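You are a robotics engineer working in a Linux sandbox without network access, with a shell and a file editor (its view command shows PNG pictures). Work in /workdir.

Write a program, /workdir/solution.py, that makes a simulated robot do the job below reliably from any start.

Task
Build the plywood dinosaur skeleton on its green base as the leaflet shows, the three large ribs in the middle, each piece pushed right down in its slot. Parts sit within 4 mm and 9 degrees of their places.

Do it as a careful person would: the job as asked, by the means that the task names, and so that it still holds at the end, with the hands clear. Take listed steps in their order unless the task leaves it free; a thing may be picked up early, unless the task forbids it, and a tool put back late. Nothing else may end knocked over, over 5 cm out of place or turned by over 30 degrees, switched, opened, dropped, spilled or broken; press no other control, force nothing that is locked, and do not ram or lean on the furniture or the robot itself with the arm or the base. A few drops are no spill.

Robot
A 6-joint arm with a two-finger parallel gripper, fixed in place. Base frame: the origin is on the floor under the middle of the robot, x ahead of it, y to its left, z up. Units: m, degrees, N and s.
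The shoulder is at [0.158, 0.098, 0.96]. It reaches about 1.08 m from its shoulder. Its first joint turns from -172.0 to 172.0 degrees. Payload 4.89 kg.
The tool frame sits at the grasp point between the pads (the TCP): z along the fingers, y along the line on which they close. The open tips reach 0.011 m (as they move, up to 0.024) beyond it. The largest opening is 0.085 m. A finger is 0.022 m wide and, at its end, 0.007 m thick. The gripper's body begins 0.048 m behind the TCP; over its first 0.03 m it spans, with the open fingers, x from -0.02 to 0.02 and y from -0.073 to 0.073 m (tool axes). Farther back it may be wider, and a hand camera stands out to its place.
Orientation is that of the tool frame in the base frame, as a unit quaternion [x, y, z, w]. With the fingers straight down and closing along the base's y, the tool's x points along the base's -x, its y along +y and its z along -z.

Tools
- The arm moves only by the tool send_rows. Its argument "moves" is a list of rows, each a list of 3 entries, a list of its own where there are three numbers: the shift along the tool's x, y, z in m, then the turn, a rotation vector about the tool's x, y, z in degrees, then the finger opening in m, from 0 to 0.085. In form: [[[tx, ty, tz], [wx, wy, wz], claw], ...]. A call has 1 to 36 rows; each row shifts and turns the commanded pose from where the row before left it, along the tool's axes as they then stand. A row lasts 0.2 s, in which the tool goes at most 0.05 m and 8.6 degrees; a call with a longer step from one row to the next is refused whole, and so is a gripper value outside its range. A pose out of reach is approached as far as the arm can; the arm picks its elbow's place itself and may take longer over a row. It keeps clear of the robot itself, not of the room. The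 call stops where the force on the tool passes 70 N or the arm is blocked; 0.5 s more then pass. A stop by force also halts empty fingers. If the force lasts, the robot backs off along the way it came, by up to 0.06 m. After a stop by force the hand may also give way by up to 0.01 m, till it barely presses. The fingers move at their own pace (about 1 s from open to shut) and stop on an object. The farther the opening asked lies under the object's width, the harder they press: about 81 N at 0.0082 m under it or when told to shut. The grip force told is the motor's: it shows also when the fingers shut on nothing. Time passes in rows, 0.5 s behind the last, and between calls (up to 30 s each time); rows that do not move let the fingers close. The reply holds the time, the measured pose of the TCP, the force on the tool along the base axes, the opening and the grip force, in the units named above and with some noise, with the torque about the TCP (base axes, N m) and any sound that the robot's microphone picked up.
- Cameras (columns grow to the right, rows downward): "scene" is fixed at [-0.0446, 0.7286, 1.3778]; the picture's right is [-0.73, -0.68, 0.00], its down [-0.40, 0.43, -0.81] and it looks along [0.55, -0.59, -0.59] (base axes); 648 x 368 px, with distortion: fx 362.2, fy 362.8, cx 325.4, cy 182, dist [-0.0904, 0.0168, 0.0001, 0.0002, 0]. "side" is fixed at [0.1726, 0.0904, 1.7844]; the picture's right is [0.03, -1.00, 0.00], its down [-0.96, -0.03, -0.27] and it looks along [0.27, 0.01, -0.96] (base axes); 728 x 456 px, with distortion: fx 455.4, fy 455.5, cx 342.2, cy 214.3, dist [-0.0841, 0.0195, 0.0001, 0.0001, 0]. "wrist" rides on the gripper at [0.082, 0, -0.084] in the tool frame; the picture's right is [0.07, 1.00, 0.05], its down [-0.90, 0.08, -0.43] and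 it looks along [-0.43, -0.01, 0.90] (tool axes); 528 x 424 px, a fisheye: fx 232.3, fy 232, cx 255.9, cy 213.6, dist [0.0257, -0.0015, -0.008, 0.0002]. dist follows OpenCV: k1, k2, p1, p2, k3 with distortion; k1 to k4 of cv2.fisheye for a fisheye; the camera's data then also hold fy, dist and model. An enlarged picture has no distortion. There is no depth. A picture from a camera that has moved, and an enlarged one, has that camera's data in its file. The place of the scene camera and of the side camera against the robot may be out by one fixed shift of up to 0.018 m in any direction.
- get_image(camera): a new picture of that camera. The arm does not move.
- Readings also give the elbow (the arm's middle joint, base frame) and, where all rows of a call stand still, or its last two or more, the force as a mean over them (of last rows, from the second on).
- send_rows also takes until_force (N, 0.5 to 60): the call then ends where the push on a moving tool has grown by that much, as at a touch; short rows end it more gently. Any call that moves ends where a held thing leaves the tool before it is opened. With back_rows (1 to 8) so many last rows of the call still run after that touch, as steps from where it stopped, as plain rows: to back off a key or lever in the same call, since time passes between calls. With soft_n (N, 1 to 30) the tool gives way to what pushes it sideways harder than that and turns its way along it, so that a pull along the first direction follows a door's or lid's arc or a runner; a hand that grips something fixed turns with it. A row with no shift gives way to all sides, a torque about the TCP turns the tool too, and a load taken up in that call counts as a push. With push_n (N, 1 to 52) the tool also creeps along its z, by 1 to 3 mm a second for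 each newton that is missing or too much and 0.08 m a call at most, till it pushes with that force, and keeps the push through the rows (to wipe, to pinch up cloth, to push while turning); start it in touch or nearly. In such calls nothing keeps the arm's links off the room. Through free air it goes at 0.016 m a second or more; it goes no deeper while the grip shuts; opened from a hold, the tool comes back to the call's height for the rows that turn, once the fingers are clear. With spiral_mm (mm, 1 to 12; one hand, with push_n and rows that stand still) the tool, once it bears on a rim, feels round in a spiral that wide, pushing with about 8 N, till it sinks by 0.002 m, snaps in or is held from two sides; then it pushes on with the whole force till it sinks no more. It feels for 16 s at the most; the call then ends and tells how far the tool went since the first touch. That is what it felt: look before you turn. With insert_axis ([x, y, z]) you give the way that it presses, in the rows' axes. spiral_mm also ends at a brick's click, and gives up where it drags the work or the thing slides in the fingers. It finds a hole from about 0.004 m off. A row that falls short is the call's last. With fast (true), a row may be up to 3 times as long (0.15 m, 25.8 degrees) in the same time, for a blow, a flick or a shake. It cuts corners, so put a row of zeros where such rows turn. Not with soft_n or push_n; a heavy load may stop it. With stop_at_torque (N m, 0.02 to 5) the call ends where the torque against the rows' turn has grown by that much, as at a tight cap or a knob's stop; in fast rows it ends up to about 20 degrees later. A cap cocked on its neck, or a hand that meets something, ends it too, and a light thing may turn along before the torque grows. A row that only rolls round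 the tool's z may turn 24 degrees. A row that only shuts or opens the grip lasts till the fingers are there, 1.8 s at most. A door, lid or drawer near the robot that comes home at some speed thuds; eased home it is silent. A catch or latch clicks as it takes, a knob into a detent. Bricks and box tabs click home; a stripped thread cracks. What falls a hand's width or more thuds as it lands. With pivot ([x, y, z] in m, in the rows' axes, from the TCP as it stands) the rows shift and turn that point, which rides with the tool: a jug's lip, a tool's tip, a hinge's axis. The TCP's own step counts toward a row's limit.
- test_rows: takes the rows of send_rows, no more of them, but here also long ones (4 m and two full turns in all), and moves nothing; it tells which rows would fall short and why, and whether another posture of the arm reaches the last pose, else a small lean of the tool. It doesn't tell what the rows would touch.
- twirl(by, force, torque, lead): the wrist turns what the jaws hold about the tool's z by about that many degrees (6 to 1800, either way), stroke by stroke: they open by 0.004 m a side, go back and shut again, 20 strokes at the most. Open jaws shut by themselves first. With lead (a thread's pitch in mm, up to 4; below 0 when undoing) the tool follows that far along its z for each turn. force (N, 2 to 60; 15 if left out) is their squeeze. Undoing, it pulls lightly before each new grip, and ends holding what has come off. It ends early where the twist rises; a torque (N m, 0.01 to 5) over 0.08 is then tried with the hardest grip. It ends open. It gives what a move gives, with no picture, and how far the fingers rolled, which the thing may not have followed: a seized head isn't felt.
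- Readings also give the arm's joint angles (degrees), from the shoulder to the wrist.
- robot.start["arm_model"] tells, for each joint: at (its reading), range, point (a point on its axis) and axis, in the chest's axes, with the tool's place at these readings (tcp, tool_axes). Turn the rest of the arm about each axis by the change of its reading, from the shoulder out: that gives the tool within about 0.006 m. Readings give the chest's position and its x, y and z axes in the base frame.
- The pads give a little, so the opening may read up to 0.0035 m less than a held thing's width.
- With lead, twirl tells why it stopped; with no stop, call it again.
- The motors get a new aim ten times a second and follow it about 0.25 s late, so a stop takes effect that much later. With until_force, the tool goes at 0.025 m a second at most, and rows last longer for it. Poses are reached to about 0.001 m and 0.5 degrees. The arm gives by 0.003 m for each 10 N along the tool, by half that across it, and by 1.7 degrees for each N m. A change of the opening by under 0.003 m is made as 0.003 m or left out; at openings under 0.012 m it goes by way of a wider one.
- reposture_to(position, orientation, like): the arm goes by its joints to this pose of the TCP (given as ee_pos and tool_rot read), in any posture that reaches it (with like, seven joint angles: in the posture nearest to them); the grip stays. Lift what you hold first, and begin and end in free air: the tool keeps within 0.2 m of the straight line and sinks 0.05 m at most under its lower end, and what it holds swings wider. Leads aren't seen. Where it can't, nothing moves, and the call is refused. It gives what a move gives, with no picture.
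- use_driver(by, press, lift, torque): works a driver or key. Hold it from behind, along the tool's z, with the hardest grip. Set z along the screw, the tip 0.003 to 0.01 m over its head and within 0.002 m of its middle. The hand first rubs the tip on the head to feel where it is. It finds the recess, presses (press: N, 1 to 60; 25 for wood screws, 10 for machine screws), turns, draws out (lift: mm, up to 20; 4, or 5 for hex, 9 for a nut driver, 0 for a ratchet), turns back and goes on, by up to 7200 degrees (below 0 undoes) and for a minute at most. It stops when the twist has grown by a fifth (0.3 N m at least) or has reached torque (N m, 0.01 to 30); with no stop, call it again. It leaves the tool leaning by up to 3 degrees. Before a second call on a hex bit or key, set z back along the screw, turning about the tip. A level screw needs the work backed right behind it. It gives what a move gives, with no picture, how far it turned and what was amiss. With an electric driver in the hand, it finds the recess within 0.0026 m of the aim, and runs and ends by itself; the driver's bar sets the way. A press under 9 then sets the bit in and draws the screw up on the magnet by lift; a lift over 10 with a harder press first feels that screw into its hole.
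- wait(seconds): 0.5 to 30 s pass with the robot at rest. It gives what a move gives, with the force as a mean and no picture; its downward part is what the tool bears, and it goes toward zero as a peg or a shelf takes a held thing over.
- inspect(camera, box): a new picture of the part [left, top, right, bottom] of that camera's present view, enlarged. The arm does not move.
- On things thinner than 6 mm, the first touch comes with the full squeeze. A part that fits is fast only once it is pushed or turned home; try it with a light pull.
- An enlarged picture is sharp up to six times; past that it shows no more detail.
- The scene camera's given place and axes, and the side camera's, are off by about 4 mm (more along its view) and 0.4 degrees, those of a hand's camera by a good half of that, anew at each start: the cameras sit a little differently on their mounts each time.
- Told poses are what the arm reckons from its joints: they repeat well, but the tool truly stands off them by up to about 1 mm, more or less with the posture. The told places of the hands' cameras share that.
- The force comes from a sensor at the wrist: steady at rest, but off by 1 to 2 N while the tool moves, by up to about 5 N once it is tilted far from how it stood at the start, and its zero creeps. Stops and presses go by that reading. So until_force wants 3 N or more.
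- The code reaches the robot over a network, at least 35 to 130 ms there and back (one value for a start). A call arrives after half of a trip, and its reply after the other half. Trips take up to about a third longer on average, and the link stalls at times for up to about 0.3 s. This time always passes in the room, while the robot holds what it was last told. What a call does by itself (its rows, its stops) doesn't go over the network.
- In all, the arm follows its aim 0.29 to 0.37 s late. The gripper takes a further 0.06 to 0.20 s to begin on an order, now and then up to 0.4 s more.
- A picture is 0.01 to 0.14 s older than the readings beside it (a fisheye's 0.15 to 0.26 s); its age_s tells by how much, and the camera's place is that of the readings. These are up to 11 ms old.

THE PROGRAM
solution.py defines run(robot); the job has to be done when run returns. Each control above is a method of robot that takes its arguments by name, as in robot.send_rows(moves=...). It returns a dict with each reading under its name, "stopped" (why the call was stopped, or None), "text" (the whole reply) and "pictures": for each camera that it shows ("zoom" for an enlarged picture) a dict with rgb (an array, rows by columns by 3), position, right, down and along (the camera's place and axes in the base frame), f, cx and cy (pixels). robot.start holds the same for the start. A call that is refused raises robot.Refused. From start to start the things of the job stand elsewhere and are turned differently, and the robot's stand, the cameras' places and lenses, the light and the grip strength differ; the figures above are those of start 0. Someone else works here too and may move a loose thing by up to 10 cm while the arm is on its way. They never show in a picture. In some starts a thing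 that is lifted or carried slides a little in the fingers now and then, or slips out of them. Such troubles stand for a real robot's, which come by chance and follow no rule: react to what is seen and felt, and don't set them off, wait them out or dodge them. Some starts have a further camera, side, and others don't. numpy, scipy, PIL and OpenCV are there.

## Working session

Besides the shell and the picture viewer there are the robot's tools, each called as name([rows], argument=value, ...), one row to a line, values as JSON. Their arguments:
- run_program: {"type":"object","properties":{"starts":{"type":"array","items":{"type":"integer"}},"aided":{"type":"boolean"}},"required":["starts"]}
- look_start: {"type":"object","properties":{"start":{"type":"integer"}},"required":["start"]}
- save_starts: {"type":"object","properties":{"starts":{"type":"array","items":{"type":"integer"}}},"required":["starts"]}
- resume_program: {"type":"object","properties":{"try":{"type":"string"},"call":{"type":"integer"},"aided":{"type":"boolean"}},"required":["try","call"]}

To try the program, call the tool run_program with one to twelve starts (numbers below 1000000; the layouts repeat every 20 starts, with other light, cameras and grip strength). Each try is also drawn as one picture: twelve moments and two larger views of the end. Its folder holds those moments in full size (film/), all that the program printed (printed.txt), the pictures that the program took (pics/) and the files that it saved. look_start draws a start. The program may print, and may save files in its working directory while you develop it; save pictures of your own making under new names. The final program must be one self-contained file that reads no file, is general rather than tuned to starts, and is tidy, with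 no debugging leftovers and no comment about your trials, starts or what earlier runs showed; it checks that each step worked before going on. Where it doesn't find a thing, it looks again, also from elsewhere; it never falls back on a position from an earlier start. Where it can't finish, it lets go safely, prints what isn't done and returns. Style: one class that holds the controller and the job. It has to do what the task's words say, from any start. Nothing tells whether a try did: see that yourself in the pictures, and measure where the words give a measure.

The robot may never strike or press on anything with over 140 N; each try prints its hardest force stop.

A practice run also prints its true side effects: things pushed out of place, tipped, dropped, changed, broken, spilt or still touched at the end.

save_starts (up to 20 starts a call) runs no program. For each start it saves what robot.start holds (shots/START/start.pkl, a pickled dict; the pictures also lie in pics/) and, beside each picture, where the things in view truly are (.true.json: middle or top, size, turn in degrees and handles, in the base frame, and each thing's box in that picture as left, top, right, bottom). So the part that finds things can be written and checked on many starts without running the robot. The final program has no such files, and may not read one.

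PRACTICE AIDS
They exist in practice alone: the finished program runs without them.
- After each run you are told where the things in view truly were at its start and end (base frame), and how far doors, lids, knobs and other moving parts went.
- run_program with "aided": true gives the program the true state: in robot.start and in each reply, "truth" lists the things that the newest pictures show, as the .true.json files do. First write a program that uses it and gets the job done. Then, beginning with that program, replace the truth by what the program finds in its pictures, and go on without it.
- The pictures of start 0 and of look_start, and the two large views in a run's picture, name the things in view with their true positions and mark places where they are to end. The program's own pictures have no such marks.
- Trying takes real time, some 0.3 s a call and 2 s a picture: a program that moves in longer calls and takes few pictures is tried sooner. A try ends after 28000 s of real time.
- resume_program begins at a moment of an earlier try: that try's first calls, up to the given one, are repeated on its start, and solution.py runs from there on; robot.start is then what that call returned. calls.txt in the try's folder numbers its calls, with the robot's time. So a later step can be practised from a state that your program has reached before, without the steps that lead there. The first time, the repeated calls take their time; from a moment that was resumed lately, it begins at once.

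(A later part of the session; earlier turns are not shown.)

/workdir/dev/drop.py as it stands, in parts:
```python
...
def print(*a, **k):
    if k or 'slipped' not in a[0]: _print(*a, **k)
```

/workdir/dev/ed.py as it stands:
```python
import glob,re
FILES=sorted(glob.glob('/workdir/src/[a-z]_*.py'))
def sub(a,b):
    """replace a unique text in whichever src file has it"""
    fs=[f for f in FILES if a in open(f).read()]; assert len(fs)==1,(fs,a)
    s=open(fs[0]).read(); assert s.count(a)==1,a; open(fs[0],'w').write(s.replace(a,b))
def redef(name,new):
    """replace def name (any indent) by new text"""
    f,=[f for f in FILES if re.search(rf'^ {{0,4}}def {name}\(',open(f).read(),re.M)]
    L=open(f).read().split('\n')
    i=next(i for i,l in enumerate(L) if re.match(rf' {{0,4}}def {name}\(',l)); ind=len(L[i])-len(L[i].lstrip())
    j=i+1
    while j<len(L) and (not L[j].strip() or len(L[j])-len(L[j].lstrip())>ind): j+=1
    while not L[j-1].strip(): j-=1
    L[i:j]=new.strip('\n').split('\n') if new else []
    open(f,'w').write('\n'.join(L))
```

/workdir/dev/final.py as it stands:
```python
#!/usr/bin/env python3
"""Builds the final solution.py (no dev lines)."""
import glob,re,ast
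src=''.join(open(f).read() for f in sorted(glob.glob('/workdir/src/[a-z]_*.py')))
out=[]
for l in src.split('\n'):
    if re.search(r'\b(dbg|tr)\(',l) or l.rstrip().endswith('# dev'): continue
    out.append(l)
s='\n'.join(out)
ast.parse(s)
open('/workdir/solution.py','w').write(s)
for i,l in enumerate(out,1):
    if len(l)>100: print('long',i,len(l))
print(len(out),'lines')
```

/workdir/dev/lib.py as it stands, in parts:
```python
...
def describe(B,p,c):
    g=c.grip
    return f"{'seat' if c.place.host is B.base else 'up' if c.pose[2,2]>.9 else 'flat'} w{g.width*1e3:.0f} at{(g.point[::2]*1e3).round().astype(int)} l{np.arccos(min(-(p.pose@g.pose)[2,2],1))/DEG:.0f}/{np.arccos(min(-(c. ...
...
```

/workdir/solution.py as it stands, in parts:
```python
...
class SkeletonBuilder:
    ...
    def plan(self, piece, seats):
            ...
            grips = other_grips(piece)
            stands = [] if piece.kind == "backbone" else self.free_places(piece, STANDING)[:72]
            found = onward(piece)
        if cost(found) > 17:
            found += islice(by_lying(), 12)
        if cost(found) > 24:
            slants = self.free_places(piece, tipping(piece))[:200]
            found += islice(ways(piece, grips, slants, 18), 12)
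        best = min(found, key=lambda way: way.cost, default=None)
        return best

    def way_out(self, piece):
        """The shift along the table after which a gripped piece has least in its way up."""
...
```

```bash
cd /workdir; grep -n "dbg(\|tr(\|# dev" src/*.py | head -50
```

```text
src/d_search.py:145:    dbg('   upright', group[0].kind, np.array([r[0] for r in results]))
src/d_search.py:227:    dbg('   poses', piece.kind, scores.max(), np.array([r[0] for r in results]))
src/e_grips.py:174:    dbg('   held', best[0])
src/e_grips.py:183:                dbg('   TIPPED', best[0])
src/m_control.py:86:        if not arrived and not options: dbg('SHORT', self.reading['stopped'], sounds(self.reading), poses[-1], self.tool)
src/m_control.py:95:            dbg('SLIPPED', self.held.kind, len(self.robot.log), tool)
src/n_find.py:58:        dbg('base', self.base.pose, 'k', self.mm * 1000, 'corr', self.correction, 'zerr', error * 1000)
src/n_find.py:112:        dbg('leaflet', self.leaflet.thickness, middle_of(self.leaflet), self.leaflet.pose, 'paper', self.paper)
src/n_find.py:127:            dbg(name, merit, pose)
src/n_find.py:139:        dbg('   fit', bodies[0].kind, len(bodies), agreement(views, moved(motion), others), inverse(bodies[0].pose) @ motion @ bodies[0].pose)
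src/n_find.py:189:            dbg('   cloud', len(cloud), cloud.mean(0))
src/n_find.py:193:                dbg('FOUND', piece.kind, merit, pose); tr(self, piece)
src/n_find.py:205:                            tr(self, piece)
src/n_find.py:209:                    dbg('MOVED', piece.group)
src/n_find.py:213:                tr(self, piece)
src/p_job.py:119:        if best and best.grip.flaw: dbg('  plan', describe(self, piece, best))
src/p_job.py:153:                    dbg('  DRAW', shift * 1000, start, np.arccos(-start[2, 2]) / DEG)
src/p_job.py:183:        dbg('  shut', self.reading['grip_width'], grip.width, self.reading['force'], inverse(goal) @ self.tool, 'lean', np.arccos(-goal[2, 2]) / DEG, 'twist', self.twist(goal) / DEG, self.reading['joint angles'][-1])
src/p_job.py:189:        if shift.any(): dbg('  way out', shift * 1000)
src/p_job.py:204:        before = self.in_hand  # dev
src/p_job.py:207:        dbg('   slid', self.in_hand @ inverse(before)); tr(self, self.load())
src/p_job.py:220:            dbg('   miss', miss * 1000)
src/p_job.py:240:            dbg('BASE MOVED')
src/p_job.py:254:            dbg('  in', aside, inverse(goal(0)) @ self.tool, self.reading['force'])
src/p_job.py:255:            dbg('   pushed', unmoved, self.grip_agreement())
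src/p_job.py:314:            dbg('DIG', self.built[-1].kind, len(self.robot.log))
src/p_job.py:339:            dbg('CLEAR', len(places))
src/p_job.py:345:        dbg('STEP', kind, self.reading['time'], len(self.robot.log))
```

View /workdir/dev/leaf.png

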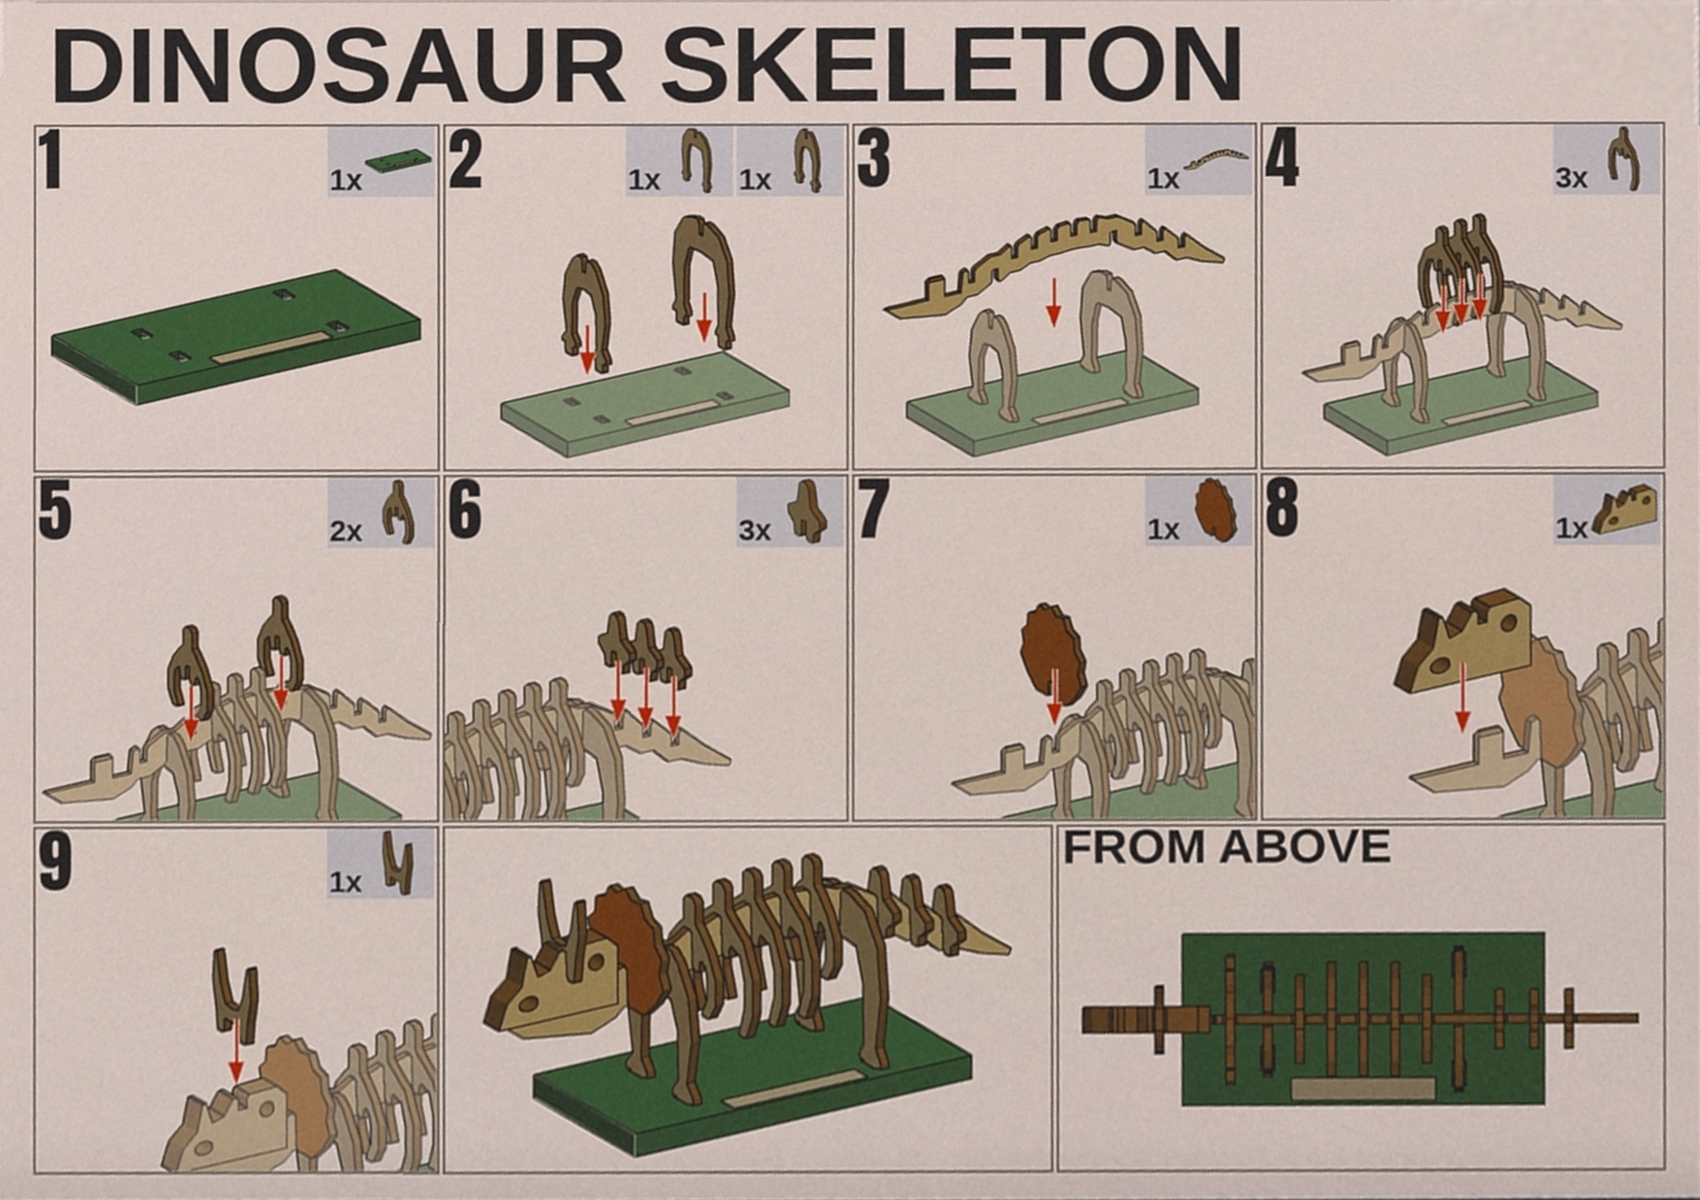

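```bash
cd /workdir && cat dev/rep.py; echo ------; cat dev/stats.py; echo -----; ls runs/033_start114; for f in src/*.py; do echo "$f: head=$(head -2 $f | cat -A | cut -c1-30 | tr '\n' ' ') tail=$(tail -2 $f | cat -A | cut -c1-30| tr '\n' ' ')"; done; python3 -m pyflakes solution.py; python3 -m pycodestyle --max-line-length=100 solution.py | head
```

```text
#!/usr/bin/env python3
"""rep.py NNN : short report on runs (uses truth of the last pictures if aided)"""
import sys,glob,re,os
for d in sorted(glob.glob(f'/workdir/runs/{sys.argv[1]}_start*'),key=lambda d:int(d.split('start')[1])):
    if len(sys.argv)>2 and d.split('start')[1] not in sys.argv[2:]: continue
    L=open(d+'/dbg.txt').read().split('\n') if os.path.exists(d+'/dbg.txt') else []
    print('==',os.path.basename(d),'steps',sum(l.startswith('STEP') for l in L),open(d+'/printed.txt').read().strip()[-700:])
    step=''; n=0
    for l in L:
        if l.startswith('STEP'): n+=1; step=f'{n}:'; continue
        t=l.strip(); f=[float(x) for x in re.findall(r'-?\d+\.?\d*(?:e-?\d+)?',t)]
        show=False
        if t.startswith('fit'): show=f[1]<0.68 or max(map(abs,f[2:5]))>2.5
        elif t.startswith('truth'): show=max(map(abs,f[:3]))>2
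        elif t.startswith('slid'): show=max(map(abs,f[:3]))>2
        elif t.startswith('in '): show=f[4]<-2
        elif t.startswith('shut'): show=abs(f[0]-f[1])>0.001 or f[11]>3
        elif t.startswith('miss'): show=False
        elif t.startswith('held'): show=f[0]<0.6
        elif t.startswith('pushed'): show=f[1]<0.75*f[0]
        elif t.startswith('upright'): show=max(f)<0.7
        elif t.startswith(('base','leaflet','rib holder','leg holder','backbone holder','table')): show=False
        else: show=bool(t)
        if show: print('  ',step,t[:230])
------
# per step: fit of the piece in its seat after letting go, and the number of probes
import glob,re,sys,numpy as np
np.set_printoptions(suppress=True,linewidth=200)
R={}
for d in sorted(sum([glob.glob(f'/workdir/runs/{a}*') for a in sys.argv[1:]],[])):
    L=open(d+'/dbg.txt').read().split('\n'); n=0; pr=0
    for i,l in enumerate(L):
        if l.startswith('STEP'): n+=1; pr=0
        if l.startswith('  in '):
            pr+=1
            i+=L[i+1].strip().startswith('pushed')
            if L[i+1].strip().startswith('fit'):
                f=[float(x) for x in re.findall(r'-?\d+\.?\d*',L[i+1])]; g=[float(x) for x in re.findall(r'-?\d+\.?\d*',l)]
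                if f[1]>0.5: R.setdefault(n,[]).append(f[1:]+[pr,g[4],g[-1]])
for n,r in sorted(R.items()):
    r=np.array(r); print(n,len(r),'mean',r.mean(0).round(2),'std',r.std(0)[1:4].round(2),'min',r[:,0].min(),'probes',r[:,7].max())
-----
calls.txt
dbg.txt
film
film.png
log.pkl
pics
printed.txt
solution.py
states.pkl
src/a_head.py: head="""Builds the plywood dinosaur $  tail=          (2, 1.2), (2, -1.2), $ 
src/b_kit.py: head=# The kit's drawing in mm, as  # Symmetrical pieces are given  tail=# The leaflet's stand seen fro LEAFLET = ((0, 0), (0.47, 0),  
src/c_vision.py: head=$ def frame(position=(0, 0, 0),   tail=            ((-60, -40), (-25,     return boxes_at(tool, fing 
src/d_search.py: head=$ def covered(view, bodies, stri  tail=    dbg('   poses', piece.kind     return max(results, key=la 
src/e_grips.py: head=$ $  tail=                dbg('   TIPPED     return best[1]$ 
src/m_control.py: head=$ $  tail=        return views$ $ 
src/n_find.py: head=    # Finding the kit$ $  tail=        self.search(piece)$ $ 
src/p_job.py: head=    # Choosing a grip$ $  tail=def run(robot):$     SkeletonBuilder(robot).bui 
python3.13: No module named pyflakes
python3.13: No module named pycodestyle
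```

```bash
cd /workdir && sed -i '1i\\' src/c_vision.py src/d_search.py && cd dev && python3 - <<'E'
from ed import *
sub("""        best = min(found, key=lambda way: way.cost, default=None)
        if best and best.grip.flaw: dbg('  plan', describe(self, piece, best))
        return best
""","""        return min(found, key=lambda way: way.cost, default=None)
""")
E
cd .. && python3 dev/final.py && python3 - <<'E'
import ast,re,collections
s=open('/workdir/solution.py').read()
t=ast.parse(s)
names=collections.Counter(re.findall(r'[A-Za-z_]\w*',s))
for n in ast.walk(t):
    if isinstance(n,(ast.FunctionDef,ast.ClassDef)) and names[n.name]<2: print('unused',n.name)
for n in t.body:
    if isinstance(n,ast.Assign):
        for x in ast.walk(n.targets[0]):
            if isinstance(x,ast.Name) and names[x.id]<2: print('unused',x.id)
    if isinstance(n,(ast.Import,ast.ImportFrom)):
        for a in n.names:
            if names[a.asname or a.name]<2: print('unused import',a.name)
# unused locals / args
for n in ast.walk(t):
    if isinstance(n,ast.FunctionDef):
        st={x.id for x in ast.walk(n) if isinstance(x,ast.Name) and isinstance(x.ctx,ast.Store)}|{a.arg for a in n.args.args}
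        ld={x.id for x in ast.walk(n) if isinstance(x,ast.Name) and isinstance(x.ctx,ast.Load)}
        if st-ld-{'_'}: print(n.name,st-ld-{'_'})
L=s.split('\n')
for i,l in enumerate(L):
    if re.match(r'(def|class) ',l) and (L[i-1] or L[i-2] or not L[i-3]): print('blank',i+1,l)
    if l!=l.rstrip(): print('trail',i+1)
print([n.name for n in t.body if isinstance(n,ast.ClassDef)])
print([ (n.name,n.end_lineno-n.lineno) for n in ast.walk(t) if isinstance(n,ast.FunctionDef) and n.end_lineno-n.lineno>32])
E
grep -n "open(\|truth\|pickle\|print(" solution.py
```

```text
1737 lines
unused __init__
['SkeletonBuilder']
[('best_pose', 41), ('pose_between_pads', 36), ('measure_base', 51), ('plan', 33)]
1656:                print(f"The {piece.kind} slipped out of the fingers.")
1714:                print(f"Not done: a {piece.kind} is no longer in its place.")
1727:            print(f"Stopped: {trouble}. Not put in: {missing}.")
```

run_program(starts=[120,121,122,123,124,125])

```text
start 120: the program ran to its end; ended at 580 s after 302 calls; force stops 0; side effects: none; picture: runs/040_start120/film.png
truly, at the start (base frame, m): small leg frame middle [0.291, 0.475, 0.796], turned 118.0 degrees; large leg frame middle [0.341, 0.502, 0.801], turned 118.0 degrees; large rib middle [0.677, -0.018, 0.79], turned 130.0 degrees; large rib middle [0.736, -0.089, 0.79], turned 130.0 degrees; large rib middle [0.751, -0.017, 0.79], turned 130.0 degrees; small rib middle [0.633, -0.055, 0.78], turned 130.0 degrees; small rib middle [0.692, -0.125, 0.78], turned 130.0 degrees; tail bone middle [0.578, -0.078, 0.764], turned 130.0 degrees; tail bone middle [0.618, -0.127, 0.764], turned 130.0 degrees; tail bone middle [0.659, -0.175, 0.764], turned 130.0 degrees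; neck frill middle [0.24, 0.448, 0.782], turned 118.0 degrees; horn piece middle [0.218, 0.369, 0.771], turned 118.0 degrees; dinosaur skull middle [0.437, 0.553, 0.76], turned -90.0 degrees; dinosaur backbone middle [0.359, 0.172, 0.786], turned -53.0 degrees; skeleton base middle [0.496, 0.245, 0.745], turned -48.0 degrees; backbone holder middle [0.358, 0.173, 0.777], turned -53.0 degrees
truly, at the end (base frame, m): small leg frame middle [0.454, 0.292, 0.795], turned 42.0 degrees; large leg frame middle [0.539, 0.199, 0.8], turned 42.0 degrees; large rib middle [0.483, 0.261, 0.832], turned 43.0 degrees; large rib middle [0.497, 0.246, 0.835], turned 43.0 degrees; large rib middle [0.511, 0.23, 0.836], turned 42.0 degrees; small rib middle [0.468, 0.277, 0.837], turned 42.0 degrees; small rib middle [0.525, 0.215, 0.844], turned 42.0 degrees; tail bone middle [0.557, 0.179, 0.842], turned 42.0 degrees; tail bone middle [0.573, 0.163, 0.831], turned 42.0 degrees; tail bone middle [0.588, 0.146, 0.82], turned 42.0 degrees; neck frill middle [0.438, 0.311, 0.85], turned 42.0 degrees; horn piece middle [0.406, 0.345, 0.869], turned 42.0 degrees; dinosaur skull middle [0.4, 0.352, 0.84], turned -47.0 degrees; dinosaur backbone middle [0.497, 0.245, 0.825], turned -48.0 degrees; skeleton base middle [0.497, 0.246, 0.745], turned -48.0 degrees; leaflet middle [0.695, 0.39, 0.865], turned -60.0 degrees

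start 121: the program ran to its end; ended at 567 s after 306 calls; force stops 0; side effects: none; picture: runs/040_start121/film.png
truly, at the start (base frame, m): small leg frame middle [0.195, 0.69, 0.792], turned 135.0 degrees; large leg frame middle [0.235, 0.73, 0.797], turned 135.0 degrees; large rib middle [0.639, 0.294, 0.786], turned 115.0 degrees; large rib middle [0.676, 0.213, 0.786], turned 115.0 degrees; large rib middle [0.708, 0.277, 0.786], turned 115.0 degrees; small rib middle [0.588, 0.271, 0.777], turned 115.0 degrees; small rib middle [0.626, 0.19, 0.777], turned 115.0 degrees; tail bone middle [0.531, 0.263, 0.762], turned 115.0 degrees; tail bone middle [0.556, 0.207, 0.762], turned 115.0 degrees; tail bone middle [0.582, 0.151, 0.762], turned 115.0 degrees; neck frill middle [0.156, 0.65, 0.779], turned 135.0 degrees; horn piece middle [0.158, 0.57, 0.768], turned 135.0 degrees; dinosaur skull middle [0.285, 0.853, 0.758], turned -60.0 degrees; dinosaur backbone middle [0.325, 0.374, 0.783], turned -53.0 degrees; backbone holder middle [0.324, 0.374, 0.774], turned -53.0 degrees; leg holder middle [0.176, 0.67, 0.743], turned -45.0 degrees
truly, at the end (base frame, m): small leg frame middle [0.403, 0.546, 0.791], turned 41.0 degrees; large leg frame middle [0.483, 0.453, 0.796], turned 41.0 degrees; large rib middle [0.43, 0.515, 0.827], turned -139.0 degrees; large rib middle [0.443, 0.5, 0.83], turned 41.0 degrees; large rib middle [0.456, 0.484, 0.831], turned 41.0 degrees; small rib middle [0.416, 0.531, 0.832], turned -139.0 degrees; small rib middle [0.47, 0.469, 0.839], turned 41.0 degrees; tail bone middle [0.5, 0.433, 0.837], turned 41.0 degrees; tail bone middle [0.515, 0.417, 0.827], turned 41.0 degrees; tail bone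 middle [0.529, 0.399, 0.816], turned 41.0 degrees; neck frill middle [0.387, 0.565, 0.845], turned 41.0 degrees; horn piece middle [0.358, 0.599, 0.863], turned -139.0 degrees; dinosaur skull middle [0.352, 0.605, 0.835], turned -49.0 degrees; dinosaur backbone middle [0.444, 0.499, 0.82], turned -49.0 degrees; leaflet middle [0.531, 0.669, 0.865], turned -47.0 degrees; skeleton base middle [0.443, 0.5, 0.743], turned -49.0 degrees

start 122: the program ran to its end; ended at 548 s after 299 calls; force stops 0; side effects: none; picture: runs/040_start122/film.png
truly, at the start (base frame, m): small leg frame middle [0.257, 0.614, 0.795], turned 135.0 degrees; large leg frame middle [0.297, 0.654, 0.8], turned 135.0 degrees; large rib middle [0.647, 0.156, 0.789], turned 118.0 degrees; large rib middle [0.689, 0.076, 0.789], turned 118.0 degrees; large rib middle [0.718, 0.142, 0.789], turned 118.0 degrees; small rib middle [0.597, 0.13, 0.78], turned 118.0 degrees; small rib middle [0.639, 0.049, 0.78], turned 118.0 degrees; tail bone middle [0.539, 0.118, 0.764], turned 118.0 degrees; tail bone middle [0.568, 0.063, 0.764], turned 118.0 degrees; tail bone middle [0.597, 0.008, 0.764], turned 118.0 degrees; neck frill middle [0.217, 0.574, 0.781], turned 135.0 degrees; horn piece middle [0.218, 0.493, 0.77], turned 135.0 degrees; dinosaur skull middle [0.092, 0.523, 0.76], turned 134.0 degrees; dinosaur backbone middle [0.347, 0.246, 0.786], turned -61.0 degrees; leg holder middle [0.237, 0.594, 0.745], turned -45.0 degrees; skeleton base middle [0.439, 0.359, 0.745], turned -67.0 degrees
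truly, at the end (base frame, m): small leg frame middle [0.415, 0.416, 0.794], turned 24.0 degrees; large leg frame middle [0.465, 0.302, 0.799], turned 24.0 degrees; large rib middle [0.431, 0.378, 0.831], turned -156.0 degrees; large rib middle [0.44, 0.359, 0.834], turned -156.0 degrees; large rib middle [0.448, 0.34, 0.835], turned -156.0 degrees; small rib middle [0.423, 0.397, 0.836], turned -156.0 degrees; small rib middle [0.456, 0.321, 0.843], turned -156.0 degrees; tail bone middle [0.475, 0.278, 0.841], turned 23.0 degrees; tail bone middle [0.484, 0.257, 0.83], turned 24.0 degrees; tail bone middle [0.494, 0.236, 0.819], turned 24.0 degrees; neck frill middle [0.405, 0.439, 0.849], turned 24.0 degrees; horn piece middle [0.387, 0.481, 0.868], turned -156.0 degrees; dinosaur skull middle [0.383, 0.489, 0.839], turned -66.0 degrees; dinosaur backbone middle [0.44, 0.358, 0.824], turned -66.0 degrees; skeleton base middle [0.44, 0.359, 0.745], turned -66.0 degrees; leaflet middle [0.621, 0.518, 0.879], turned -52.0 degrees

start 123: the program ran to its end; ended at 571 s after 317 calls; force stops 0; side effects: none; picture: runs/040_start123/film.png
truly, at the start (base frame, m): small leg frame middle [0.251, 0.544, 0.791], turned 121.0 degrees; large leg frame middle [0.3, 0.573, 0.796], turned 121.0 degrees; large rib middle [0.693, 0.092, 0.785], turned 137.0 degrees; large rib middle [0.76, 0.03, 0.785], turned 137.0 degrees; large rib middle [0.766, 0.103, 0.785], turned 137.0 degrees; small rib middle [0.654, 0.05, 0.776], turned 137.0 degrees; small rib middle [0.721, -0.012, 0.776], turned 137.0 degrees; tail bone middle [0.603, 0.02, 0.76], turned 137.0 degrees; tail bone middle [0.649, -0.023, 0.76], turned 137.0 degrees; tail bone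 middle [0.695, -0.065, 0.76], turned 137.0 degrees; neck frill middle [0.202, 0.514, 0.777], turned 121.0 degrees; horn piece middle [0.183, 0.435, 0.766], turned 121.0 degrees; dinosaur skull middle [0.226, 0.333, 0.756], turned -133.0 degrees; dinosaur backbone middle [0.377, 0.114, 0.782], turned -47.0 degrees; leg holder middle [0.226, 0.529, 0.741], turned -59.0 degrees; leaflet middle [0.578, 0.47, 0.863], turned -45.0 degrees
truly, at the end (base frame, m): small leg frame middle [0.359, 0.308, 0.79], turned 66.0 degrees; large leg frame middle [0.474, 0.257, 0.795], turned 66.0 degrees; large rib middle [0.397, 0.291, 0.827], turned 66.0 degrees; large rib middle [0.416, 0.283, 0.83], turned 66.0 degrees; large rib middle [0.435, 0.274, 0.831], turned 66.0 degrees; small rib middle [0.378, 0.299, 0.832], turned 66.0 degrees; small rib middle [0.454, 0.266, 0.839], turned 66.0 degrees; tail bone middle [0.498, 0.247, 0.837], turned 66.0 degrees; tail bone middle [0.519, 0.237, 0.826], turned 66.0 degrees; tail bone middle [0.54, 0.228, 0.815], turned 66.0 degrees; neck frill middle [0.337, 0.318, 0.845], turned 67.0 degrees; horn piece middle [0.294, 0.337, 0.864], turned 66.0 degrees; dinosaur skull middle [0.286, 0.34, 0.835], turned -23.0 degrees; dinosaur backbone middle [0.417, 0.282, 0.82], turned -24.0 degrees; skeleton base middle [0.416, 0.282, 0.741], turned -24.0 degrees; backbone holder middle [0.376, 0.115, 0.773], turned -47.0 degrees

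start 124: the program ran to its end; ended at 603 s after 322 calls; force stops 0; side effects: none; picture: runs/040_start124/film.png
truly, at the start (base frame, m): small leg frame middle [0.384, 0.408, 0.809], turned 105.0 degrees; large leg frame middle [0.444, 0.424, 0.814], turned 105.0 degrees; large rib middle [0.714, -0.209, 0.802], turned 92.0 degrees; large rib middle [0.717, -0.308, 0.802], turned 92.0 degrees; large rib middle [0.778, -0.257, 0.802], turned 92.0 degrees; small rib middle [0.652, -0.21, 0.792], turned 92.0 degrees; small rib middle [0.654, -0.31, 0.792], turned 92.0 degrees; tail bone middle [0.589, -0.193, 0.775], turned 92.0 degrees; tail bone middle [0.591, -0.262, 0.775], turned 92.0 degrees; tail bone middle [0.593, -0.33, 0.775], turned 92.0 degrees; neck frill middle [0.324, 0.392, 0.794], turned 105.0 degrees; horn piece middle [0.28, 0.314, 0.782], turned 105.0 degrees; dinosaur skull middle [0.604, 0.119, 0.77], turned -75.0 degrees; dinosaur backbone middle [0.383, -0.068, 0.799], turned -78.0 degrees; leaflet middle [0.744, 0.123, 0.882], turned -75.0 degrees; skeleton base middle [0.513, 0.069, 0.754], turned -74.0 degrees
truly, at the end (base frame, m): small leg frame middle [0.494, 0.135, 0.808], turned 16.0 degrees; large leg frame middle [0.531, 0.004, 0.813], turned 16.0 degrees; large rib middle [0.507, 0.091, 0.848], turned 16.0 degrees; large rib middle [0.513, 0.069, 0.851], turned 16.0 degrees; large rib middle [0.519, 0.047, 0.852], turned 16.0 degrees; small rib middle [0.501, 0.113, 0.853], turned 16.0 degrees; small rib middle [0.525, 0.025, 0.861], turned 15.0 degrees; tail bone middle [0.54, -0.025, 0.859], turned 16.0 degrees; tail bone middle [0.546, -0.049, 0.848], turned 16.0 degrees; tail bone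 middle [0.553, -0.073, 0.835], turned 16.0 degrees; neck frill middle [0.487, 0.161, 0.868], turned 16.0 degrees; horn piece middle [0.473, 0.21, 0.888], turned 16.0 degrees; dinosaur skull middle [0.47, 0.219, 0.857], turned -74.0 degrees; dinosaur backbone middle [0.513, 0.068, 0.84], turned -74.0 degrees; skeleton base middle [0.513, 0.069, 0.754], turned -74.0 degrees; leaflet middle [0.744, 0.123, 0.882], turned -75.0 degrees

start 125: the program ran to its end; ended at 746 s after 409 calls; force stops 0; side effects: none; picture: runs/040_start125/film.png
truly, at the start (base frame, m): small leg frame middle [0.241, 0.771, 0.801], turned 135.0 degrees; large leg frame middle [0.287, 0.816, 0.807], turned 135.0 degrees; large rib middle [0.718, 0.294, 0.795], turned 135.0 degrees; large rib middle [0.792, 0.221, 0.795], turned 135.0 degrees; large rib middle [0.801, 0.304, 0.795], turned 135.0 degrees; small rib middle [0.673, 0.248, 0.784], turned 135.0 degrees; small rib middle [0.747, 0.175, 0.784], turned 135.0 degrees; tail bone middle [0.614, 0.215, 0.766], turned 135.0 degrees; tail bone middle [0.664, 0.165, 0.766], turned 135.0 degrees; tail bone middle [0.715, 0.115, 0.766], turned 135.0 degrees; neck frill middle [0.195, 0.725, 0.786], turned 135.0 degrees; horn piece middle [0.196, 0.632, 0.773], turned 135.0 degrees; dinosaur skull middle [0.356, 0.861, 0.761], turned -4.0 degrees; dinosaur backbone middle [0.387, 0.339, 0.791], turned -47.0 degrees
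truly, at the end (base frame, m): small leg frame middle [0.447, 0.529, 0.8], turned 34.0 degrees; large leg frame middle [0.528, 0.411, 0.806], turned 34.0 degrees; large rib middle [0.474, 0.49, 0.842], turned -145.0 degrees; large rib middle [0.487, 0.47, 0.846], turned -145.0 degrees; large rib middle [0.501, 0.451, 0.847], turned 34.0 degrees; small rib middle [0.461, 0.509, 0.848], turned -145.0 degrees; small rib middle [0.514, 0.431, 0.856], turned 34.0 degrees; tail bone middle [0.545, 0.387, 0.854], turned 34.0 degrees; tail bone middle [0.56, 0.365, 0.842], turned 34.0 degrees; tail bone middle [0.575, 0.344, 0.829], turned 35.0 degrees; neck frill middle [0.431, 0.552, 0.863], turned 35.0 degrees; horn piece middle [0.401, 0.595, 0.884], turned -146.0 degrees; dinosaur skull middle [0.396, 0.604, 0.852], turned -56.0 degrees; dinosaur backbone middle [0.488, 0.469, 0.834], turned -56.0 degrees; skeleton base middle [0.488, 0.47, 0.745], turned -56.0 degrees; leaflet middle [0.661, 0.64, 0.864], turned -45.0 degrees
The neck frill slipped out of the fingers.
The neck frill slipped out of the fingers.
```

```bash
cd /workdir && ls runs/040_start125 runs/040_start125/film; cat runs/040_start125/printed.txt | cut -c1-300; ls runs/040_start125/pics | tail -4
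```

```text
runs/040_start125:
calls.txt
film
film.png
pics
printed.txt
solution.py

runs/040_start125/film:
00_0s.png
01_20s.png
02_56s.png
03_94s.png
04_123s.png
05_177s.png
06_221s.png
07_311s.png
08_389s.png
09_488s.png
10_677s.png
11_746s.png
The neck frill slipped out of the fingers.
The neck frill slipped out of the fingers.
454_zoom.json
454_zoom.png
456_zoom.json
456_zoom.png
```

View /workdir/runs/040_start125/film.png

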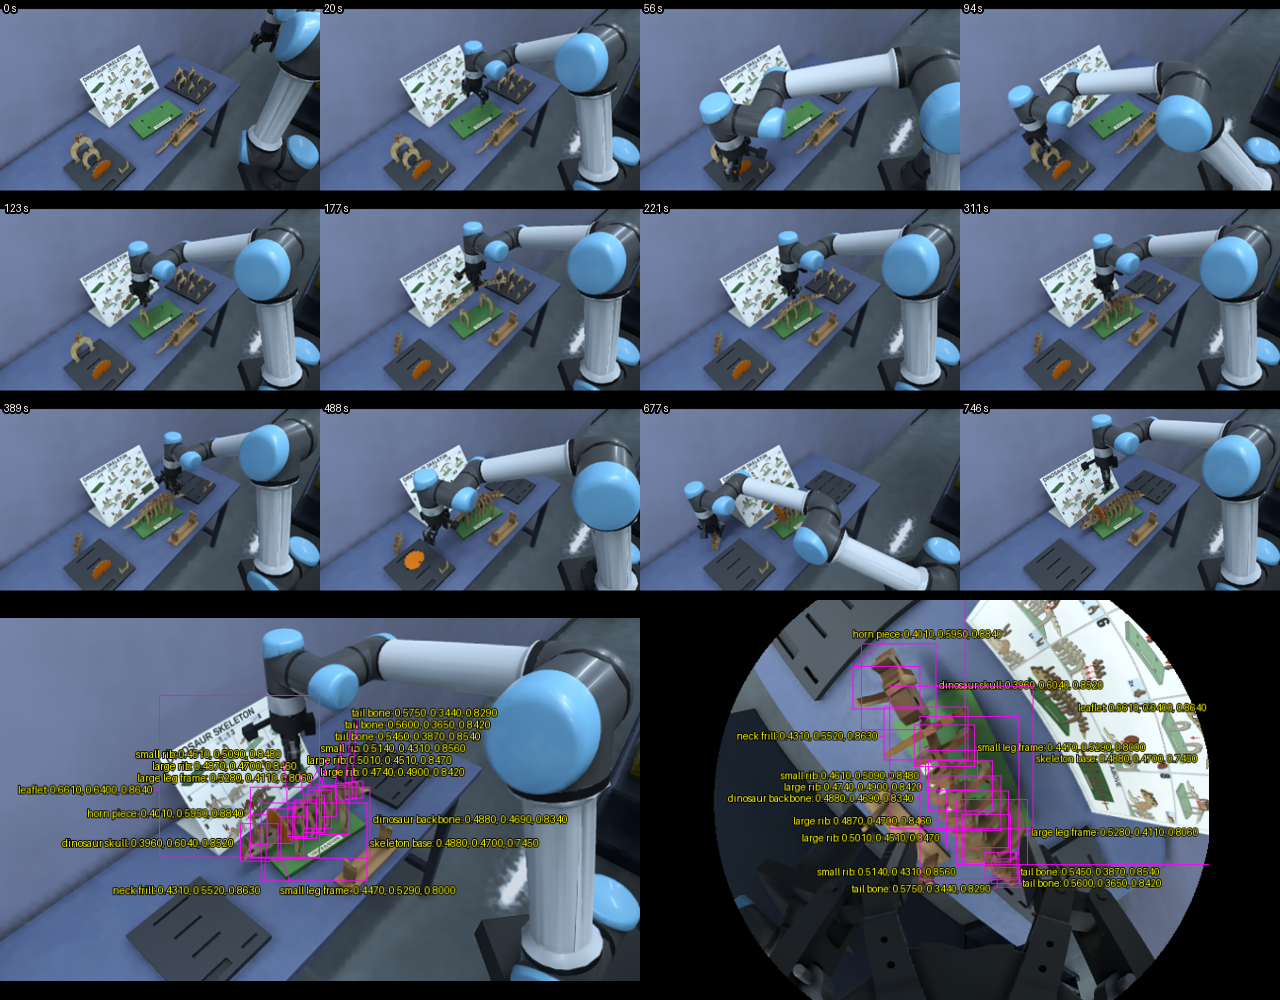

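```bash
cd /workdir && sed -n 235,375p runs/040_start125/calls.txt | cut -c1-150; cat dev/t30.py
```

```text
235 452.6 s inspect
236 454.0 s send_rows
237 455.3 s send_rows
238 457.9 s send_rows
239 458.0 s inspect
240 462.8 s send_rows
241 462.9 s inspect
242 467.6 s send_rows
243 471.6 s send_rows
244 473.0 s send_rows
245 474.8 s send_rows
246 477.5 s send_rows
247 482.7 s send_rows
248 482.8 s get_image
249 487.6 s send_rows
250 487.6 s get_image
251 492.4 s send_rows
252 492.5 s get_image
253 496.5 s send_rows
254 496.5 s inspect
255 501.3 s send_rows
256 501.4 s inspect
257 506.3 s send_rows
258 506.4 s inspect
259 511.0 s test_rows
260 511.0 s test_rows
261 511.3 s test_rows
262 511.6 s test_rows
263 511.6 s test_rows
264 511.8 s test_rows
265 511.8 s test_rows
266 511.9 s test_rows
267 512.0 s test_rows
268 512.1 s test_rows
269 512.2 s test_rows
270 512.2 s test_rows
271 512.3 s test_rows
272 512.4 s test_rows
273 512.6 s test_rows
274 512.9 s test_rows
275 513.0 s test_rows
276 513.1 s test_rows
277 513.3 s test_rows
278 513.6 s test_rows
279 513.8 s test_rows
280 514.0 s test_rows
281 514.1 s test_rows
282 514.2 s test_rows
283 514.3 s test_rows
284 514.4 s test_rows
285 514.5 s test_rows
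286 514.7 s test_rows
287 514.8 s test_rows
288 514.8 s test_rows
289 515.0 s test_rows
290 515.0 s test_rows
291 515.2 s test_rows
292 515.2 s test_rows
293 515.4 s test_rows
294 515.5 s test_rows
295 515.5 s test_rows
296 515.6 s test_rows
297 515.7 s test_rows
298 515.9 s test_rows
299 516.0 s test_rows
300 516.1 s test_rows
301 523.4 s send_rows
302 527.4 s send_rows
303 529.6 s send_rows
304 531.4 s send_rows
305 535.2 s send_rows
306 535.3 s inspect
307 537.5 s send_rows
308 537.6 s inspect
309 539.0 s send_rows
310 539.1 s inspect
311 541.1 s send_rows
312 541.4 s inspect
313 542.9 s send_rows
314 544.3 s send_rows
315 548.9 s send_rows
316 549.0 s get_image
317 553.8 s send_rows
318 553.8 s get_image
319 558.6 s send_rows
320 558.7 s get_image
321 563.0 s send_rows
322 563.0 s inspect
323 567.9 s send_rows
324 567.9 s inspect
325 572.7 s send_rows
326 572.8 s inspect
327 576.3 s test_rows
328 576.4 s test_rows
329 582.9 s send_rows
330 586.9 s send_rows
331 589.2 s send_rows
332 591.2 s send_rows
333 595.8 s send_rows
334 595.8 s get_image
335 600.6 s send_rows
336 600.7 s get_image
337 605.5 s send_rows
338 605.6 s get_image
339 610.0 s send_rows
340 610.0 s inspect
341 614.8 s send_rows
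342 614.9 s inspect
343 619.7 s send_rows
344 619.8 s inspect
345 623.3 s test_rows
346 623.4 s test_rows
347 627.6 s send_rows
348 631.5 s send_rows
349 633.8 s send_rows
350 635.5 s send_rows
351 642.1 s send_rows
352 642.2 s inspect
353 644.0 s send_rows
354 644.1 s inspect
355 646.2 s send_rows
356 647.5 s send_rows
357 647.6 s inspect
358 651.2 s send_rows
359 651.3 s inspect
360 652.9 s send_rows
361 654.2 s send_rows
362 660.9 s send_rows
363 660.9 s inspect
364 664.1 s send_rows
365 664.2 s inspect
366 669.2 s send_rows
367 673.2 s send_rows
368 674.8 s send_rows
369 676.5 s send_rows
370 680.3 s send_rows
371 680.4 s inspect
372 682.2 s send_rows
373 682.3 s inspect
374 684.1 s send_rows
375 684.2 s inspect
# t30.py run:c0:c1 ... : tile pictures of several runs
from lib import *
ims=[]
for a in sys.argv[1:]:
    run,c0,c1=a.split(':'); L,out=load(run)
    for o in [o for o in out if int(c0)<=o.call<=int(c1)]:
        im=np.array(o.pic['rgb'],np.uint8); s=400/max(im.shape[:2]); im=cv2.resize(im,None,fx=s,fy=s,interpolation=cv2.INTER_AREA); cv2.putText(im,str(o.call),(5,20),0,0.6,(255,255,0),2); ims.append(im)
save('a.png',tile(ims,3))
```

```bash
cd /workdir && python3 - <<'E'
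import glob,cv2,numpy as np
calls=[l.split() for l in open('runs/040_start125/calls.txt') if l[0].isdigit()]
pc=[int(c[0]) for c in calls if c[3] in('inspect','get_image')]
fs=sorted(f for f in glob.glob('runs/040_start125/pics/*.png') if not f.split('/')[-1].startswith('000'))
print(len(pc),len(fs),fs[:3],fs[-40:])
m=dict(zip(pc[::-1],fs[::-1]))
ims=[]
for c in (254,306,310,322,324,326,340,342,344):
    if c in m:
        im=cv2.imread(m[c]); s=420/max(im.shape[:2]); im=cv2.resize(im,None,fx=s,fy=s,interpolation=cv2.INTER_AREA)
        o=np.zeros((420,420,3),np.uint8); o[:im.shape[0],:im.shape[1]]=im; cv2.putText(o,str(c),(5,20),0,0.6,(0,255,255),2); ims.append(o)
cv2.imwrite('dev/a.png',np.vstack([np.hstack(ims[i:i+3]) for i in range(0,len(ims)//3*3,3)]))
E
```

```text
127 127 ['runs/040_start125/pics/001_scene.png', 'runs/040_start125/pics/003_wrist.png', 'runs/040_start125/pics/004_zoom.png'] ['runs/040_start125/pics/293_wrist.png', 'runs/040_start125/pics/295_zoom.png', 'runs/040_start125/pics/297_zoom.png', 'runs/040_start125/pics/299_zoom.png', 'runs/040_start125/pics/348_zoom.png', 'runs/040_start125/pics/350_zoom.png', 'runs/040_start125/pics/352_zoom.png', 'runs/040_start125/pics/355_zoom.png', 'runs/040_start125/pics/359_wrist.png', 'runs/040_start125/pics/361_wrist.png', 'runs/040_start125/pics/363_wrist.png', 'runs/040_start125/pics/365_zoom.png', 'runs/040_start125/pics/367_zoom.png', 'runs/040_start125/pics/370_zoom.png', 'runs/040_start125/pics/378_wrist.png', 'runs/040_start125/pics/380_wrist.png', 'runs/040_start125/pics/383_wrist.png', 'runs/040_start125/pics/385_zoom.png', 'runs/040_start125/pics/387_zoom.png', 'runs/040_start125/pics/389_zoom.png', 'runs/040_start125/pics/398_zoom.png', 'runs/040_start125/pics/400_zoom.png', 'runs/040_start125/pics/403_zoom.png',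 'runs/040_start125/pics/405_zoom.png', 'runs/040_start125/pics/409_zoom.png', 'runs/040_start125/pics/411_zoom.png', 'runs/040_start125/pics/418_zoom.png', 'runs/040_start125/pics/420_zoom.png', 'runs/040_start125/pics/422_zoom.png', 'runs/040_start125/pics/424_zoom.png', 'runs/040_start125/pics/428_zoom.png', 'runs/040_start125/pics/430_zoom.png', 'runs/040_start125/pics/437_zoom.png', 'runs/040_start125/pics/439_zoom.png', 'runs/040_start125/pics/444_zoom.png', 'runs/040_start125/pics/446_zoom.png', 'runs/040_start125/pics/450_zoom.png', 'runs/040_start125/pics/452_zoom.png', 'runs/040_start125/pics/454_zoom.png', 'runs/040_start125/pics/456_zoom.png']
```

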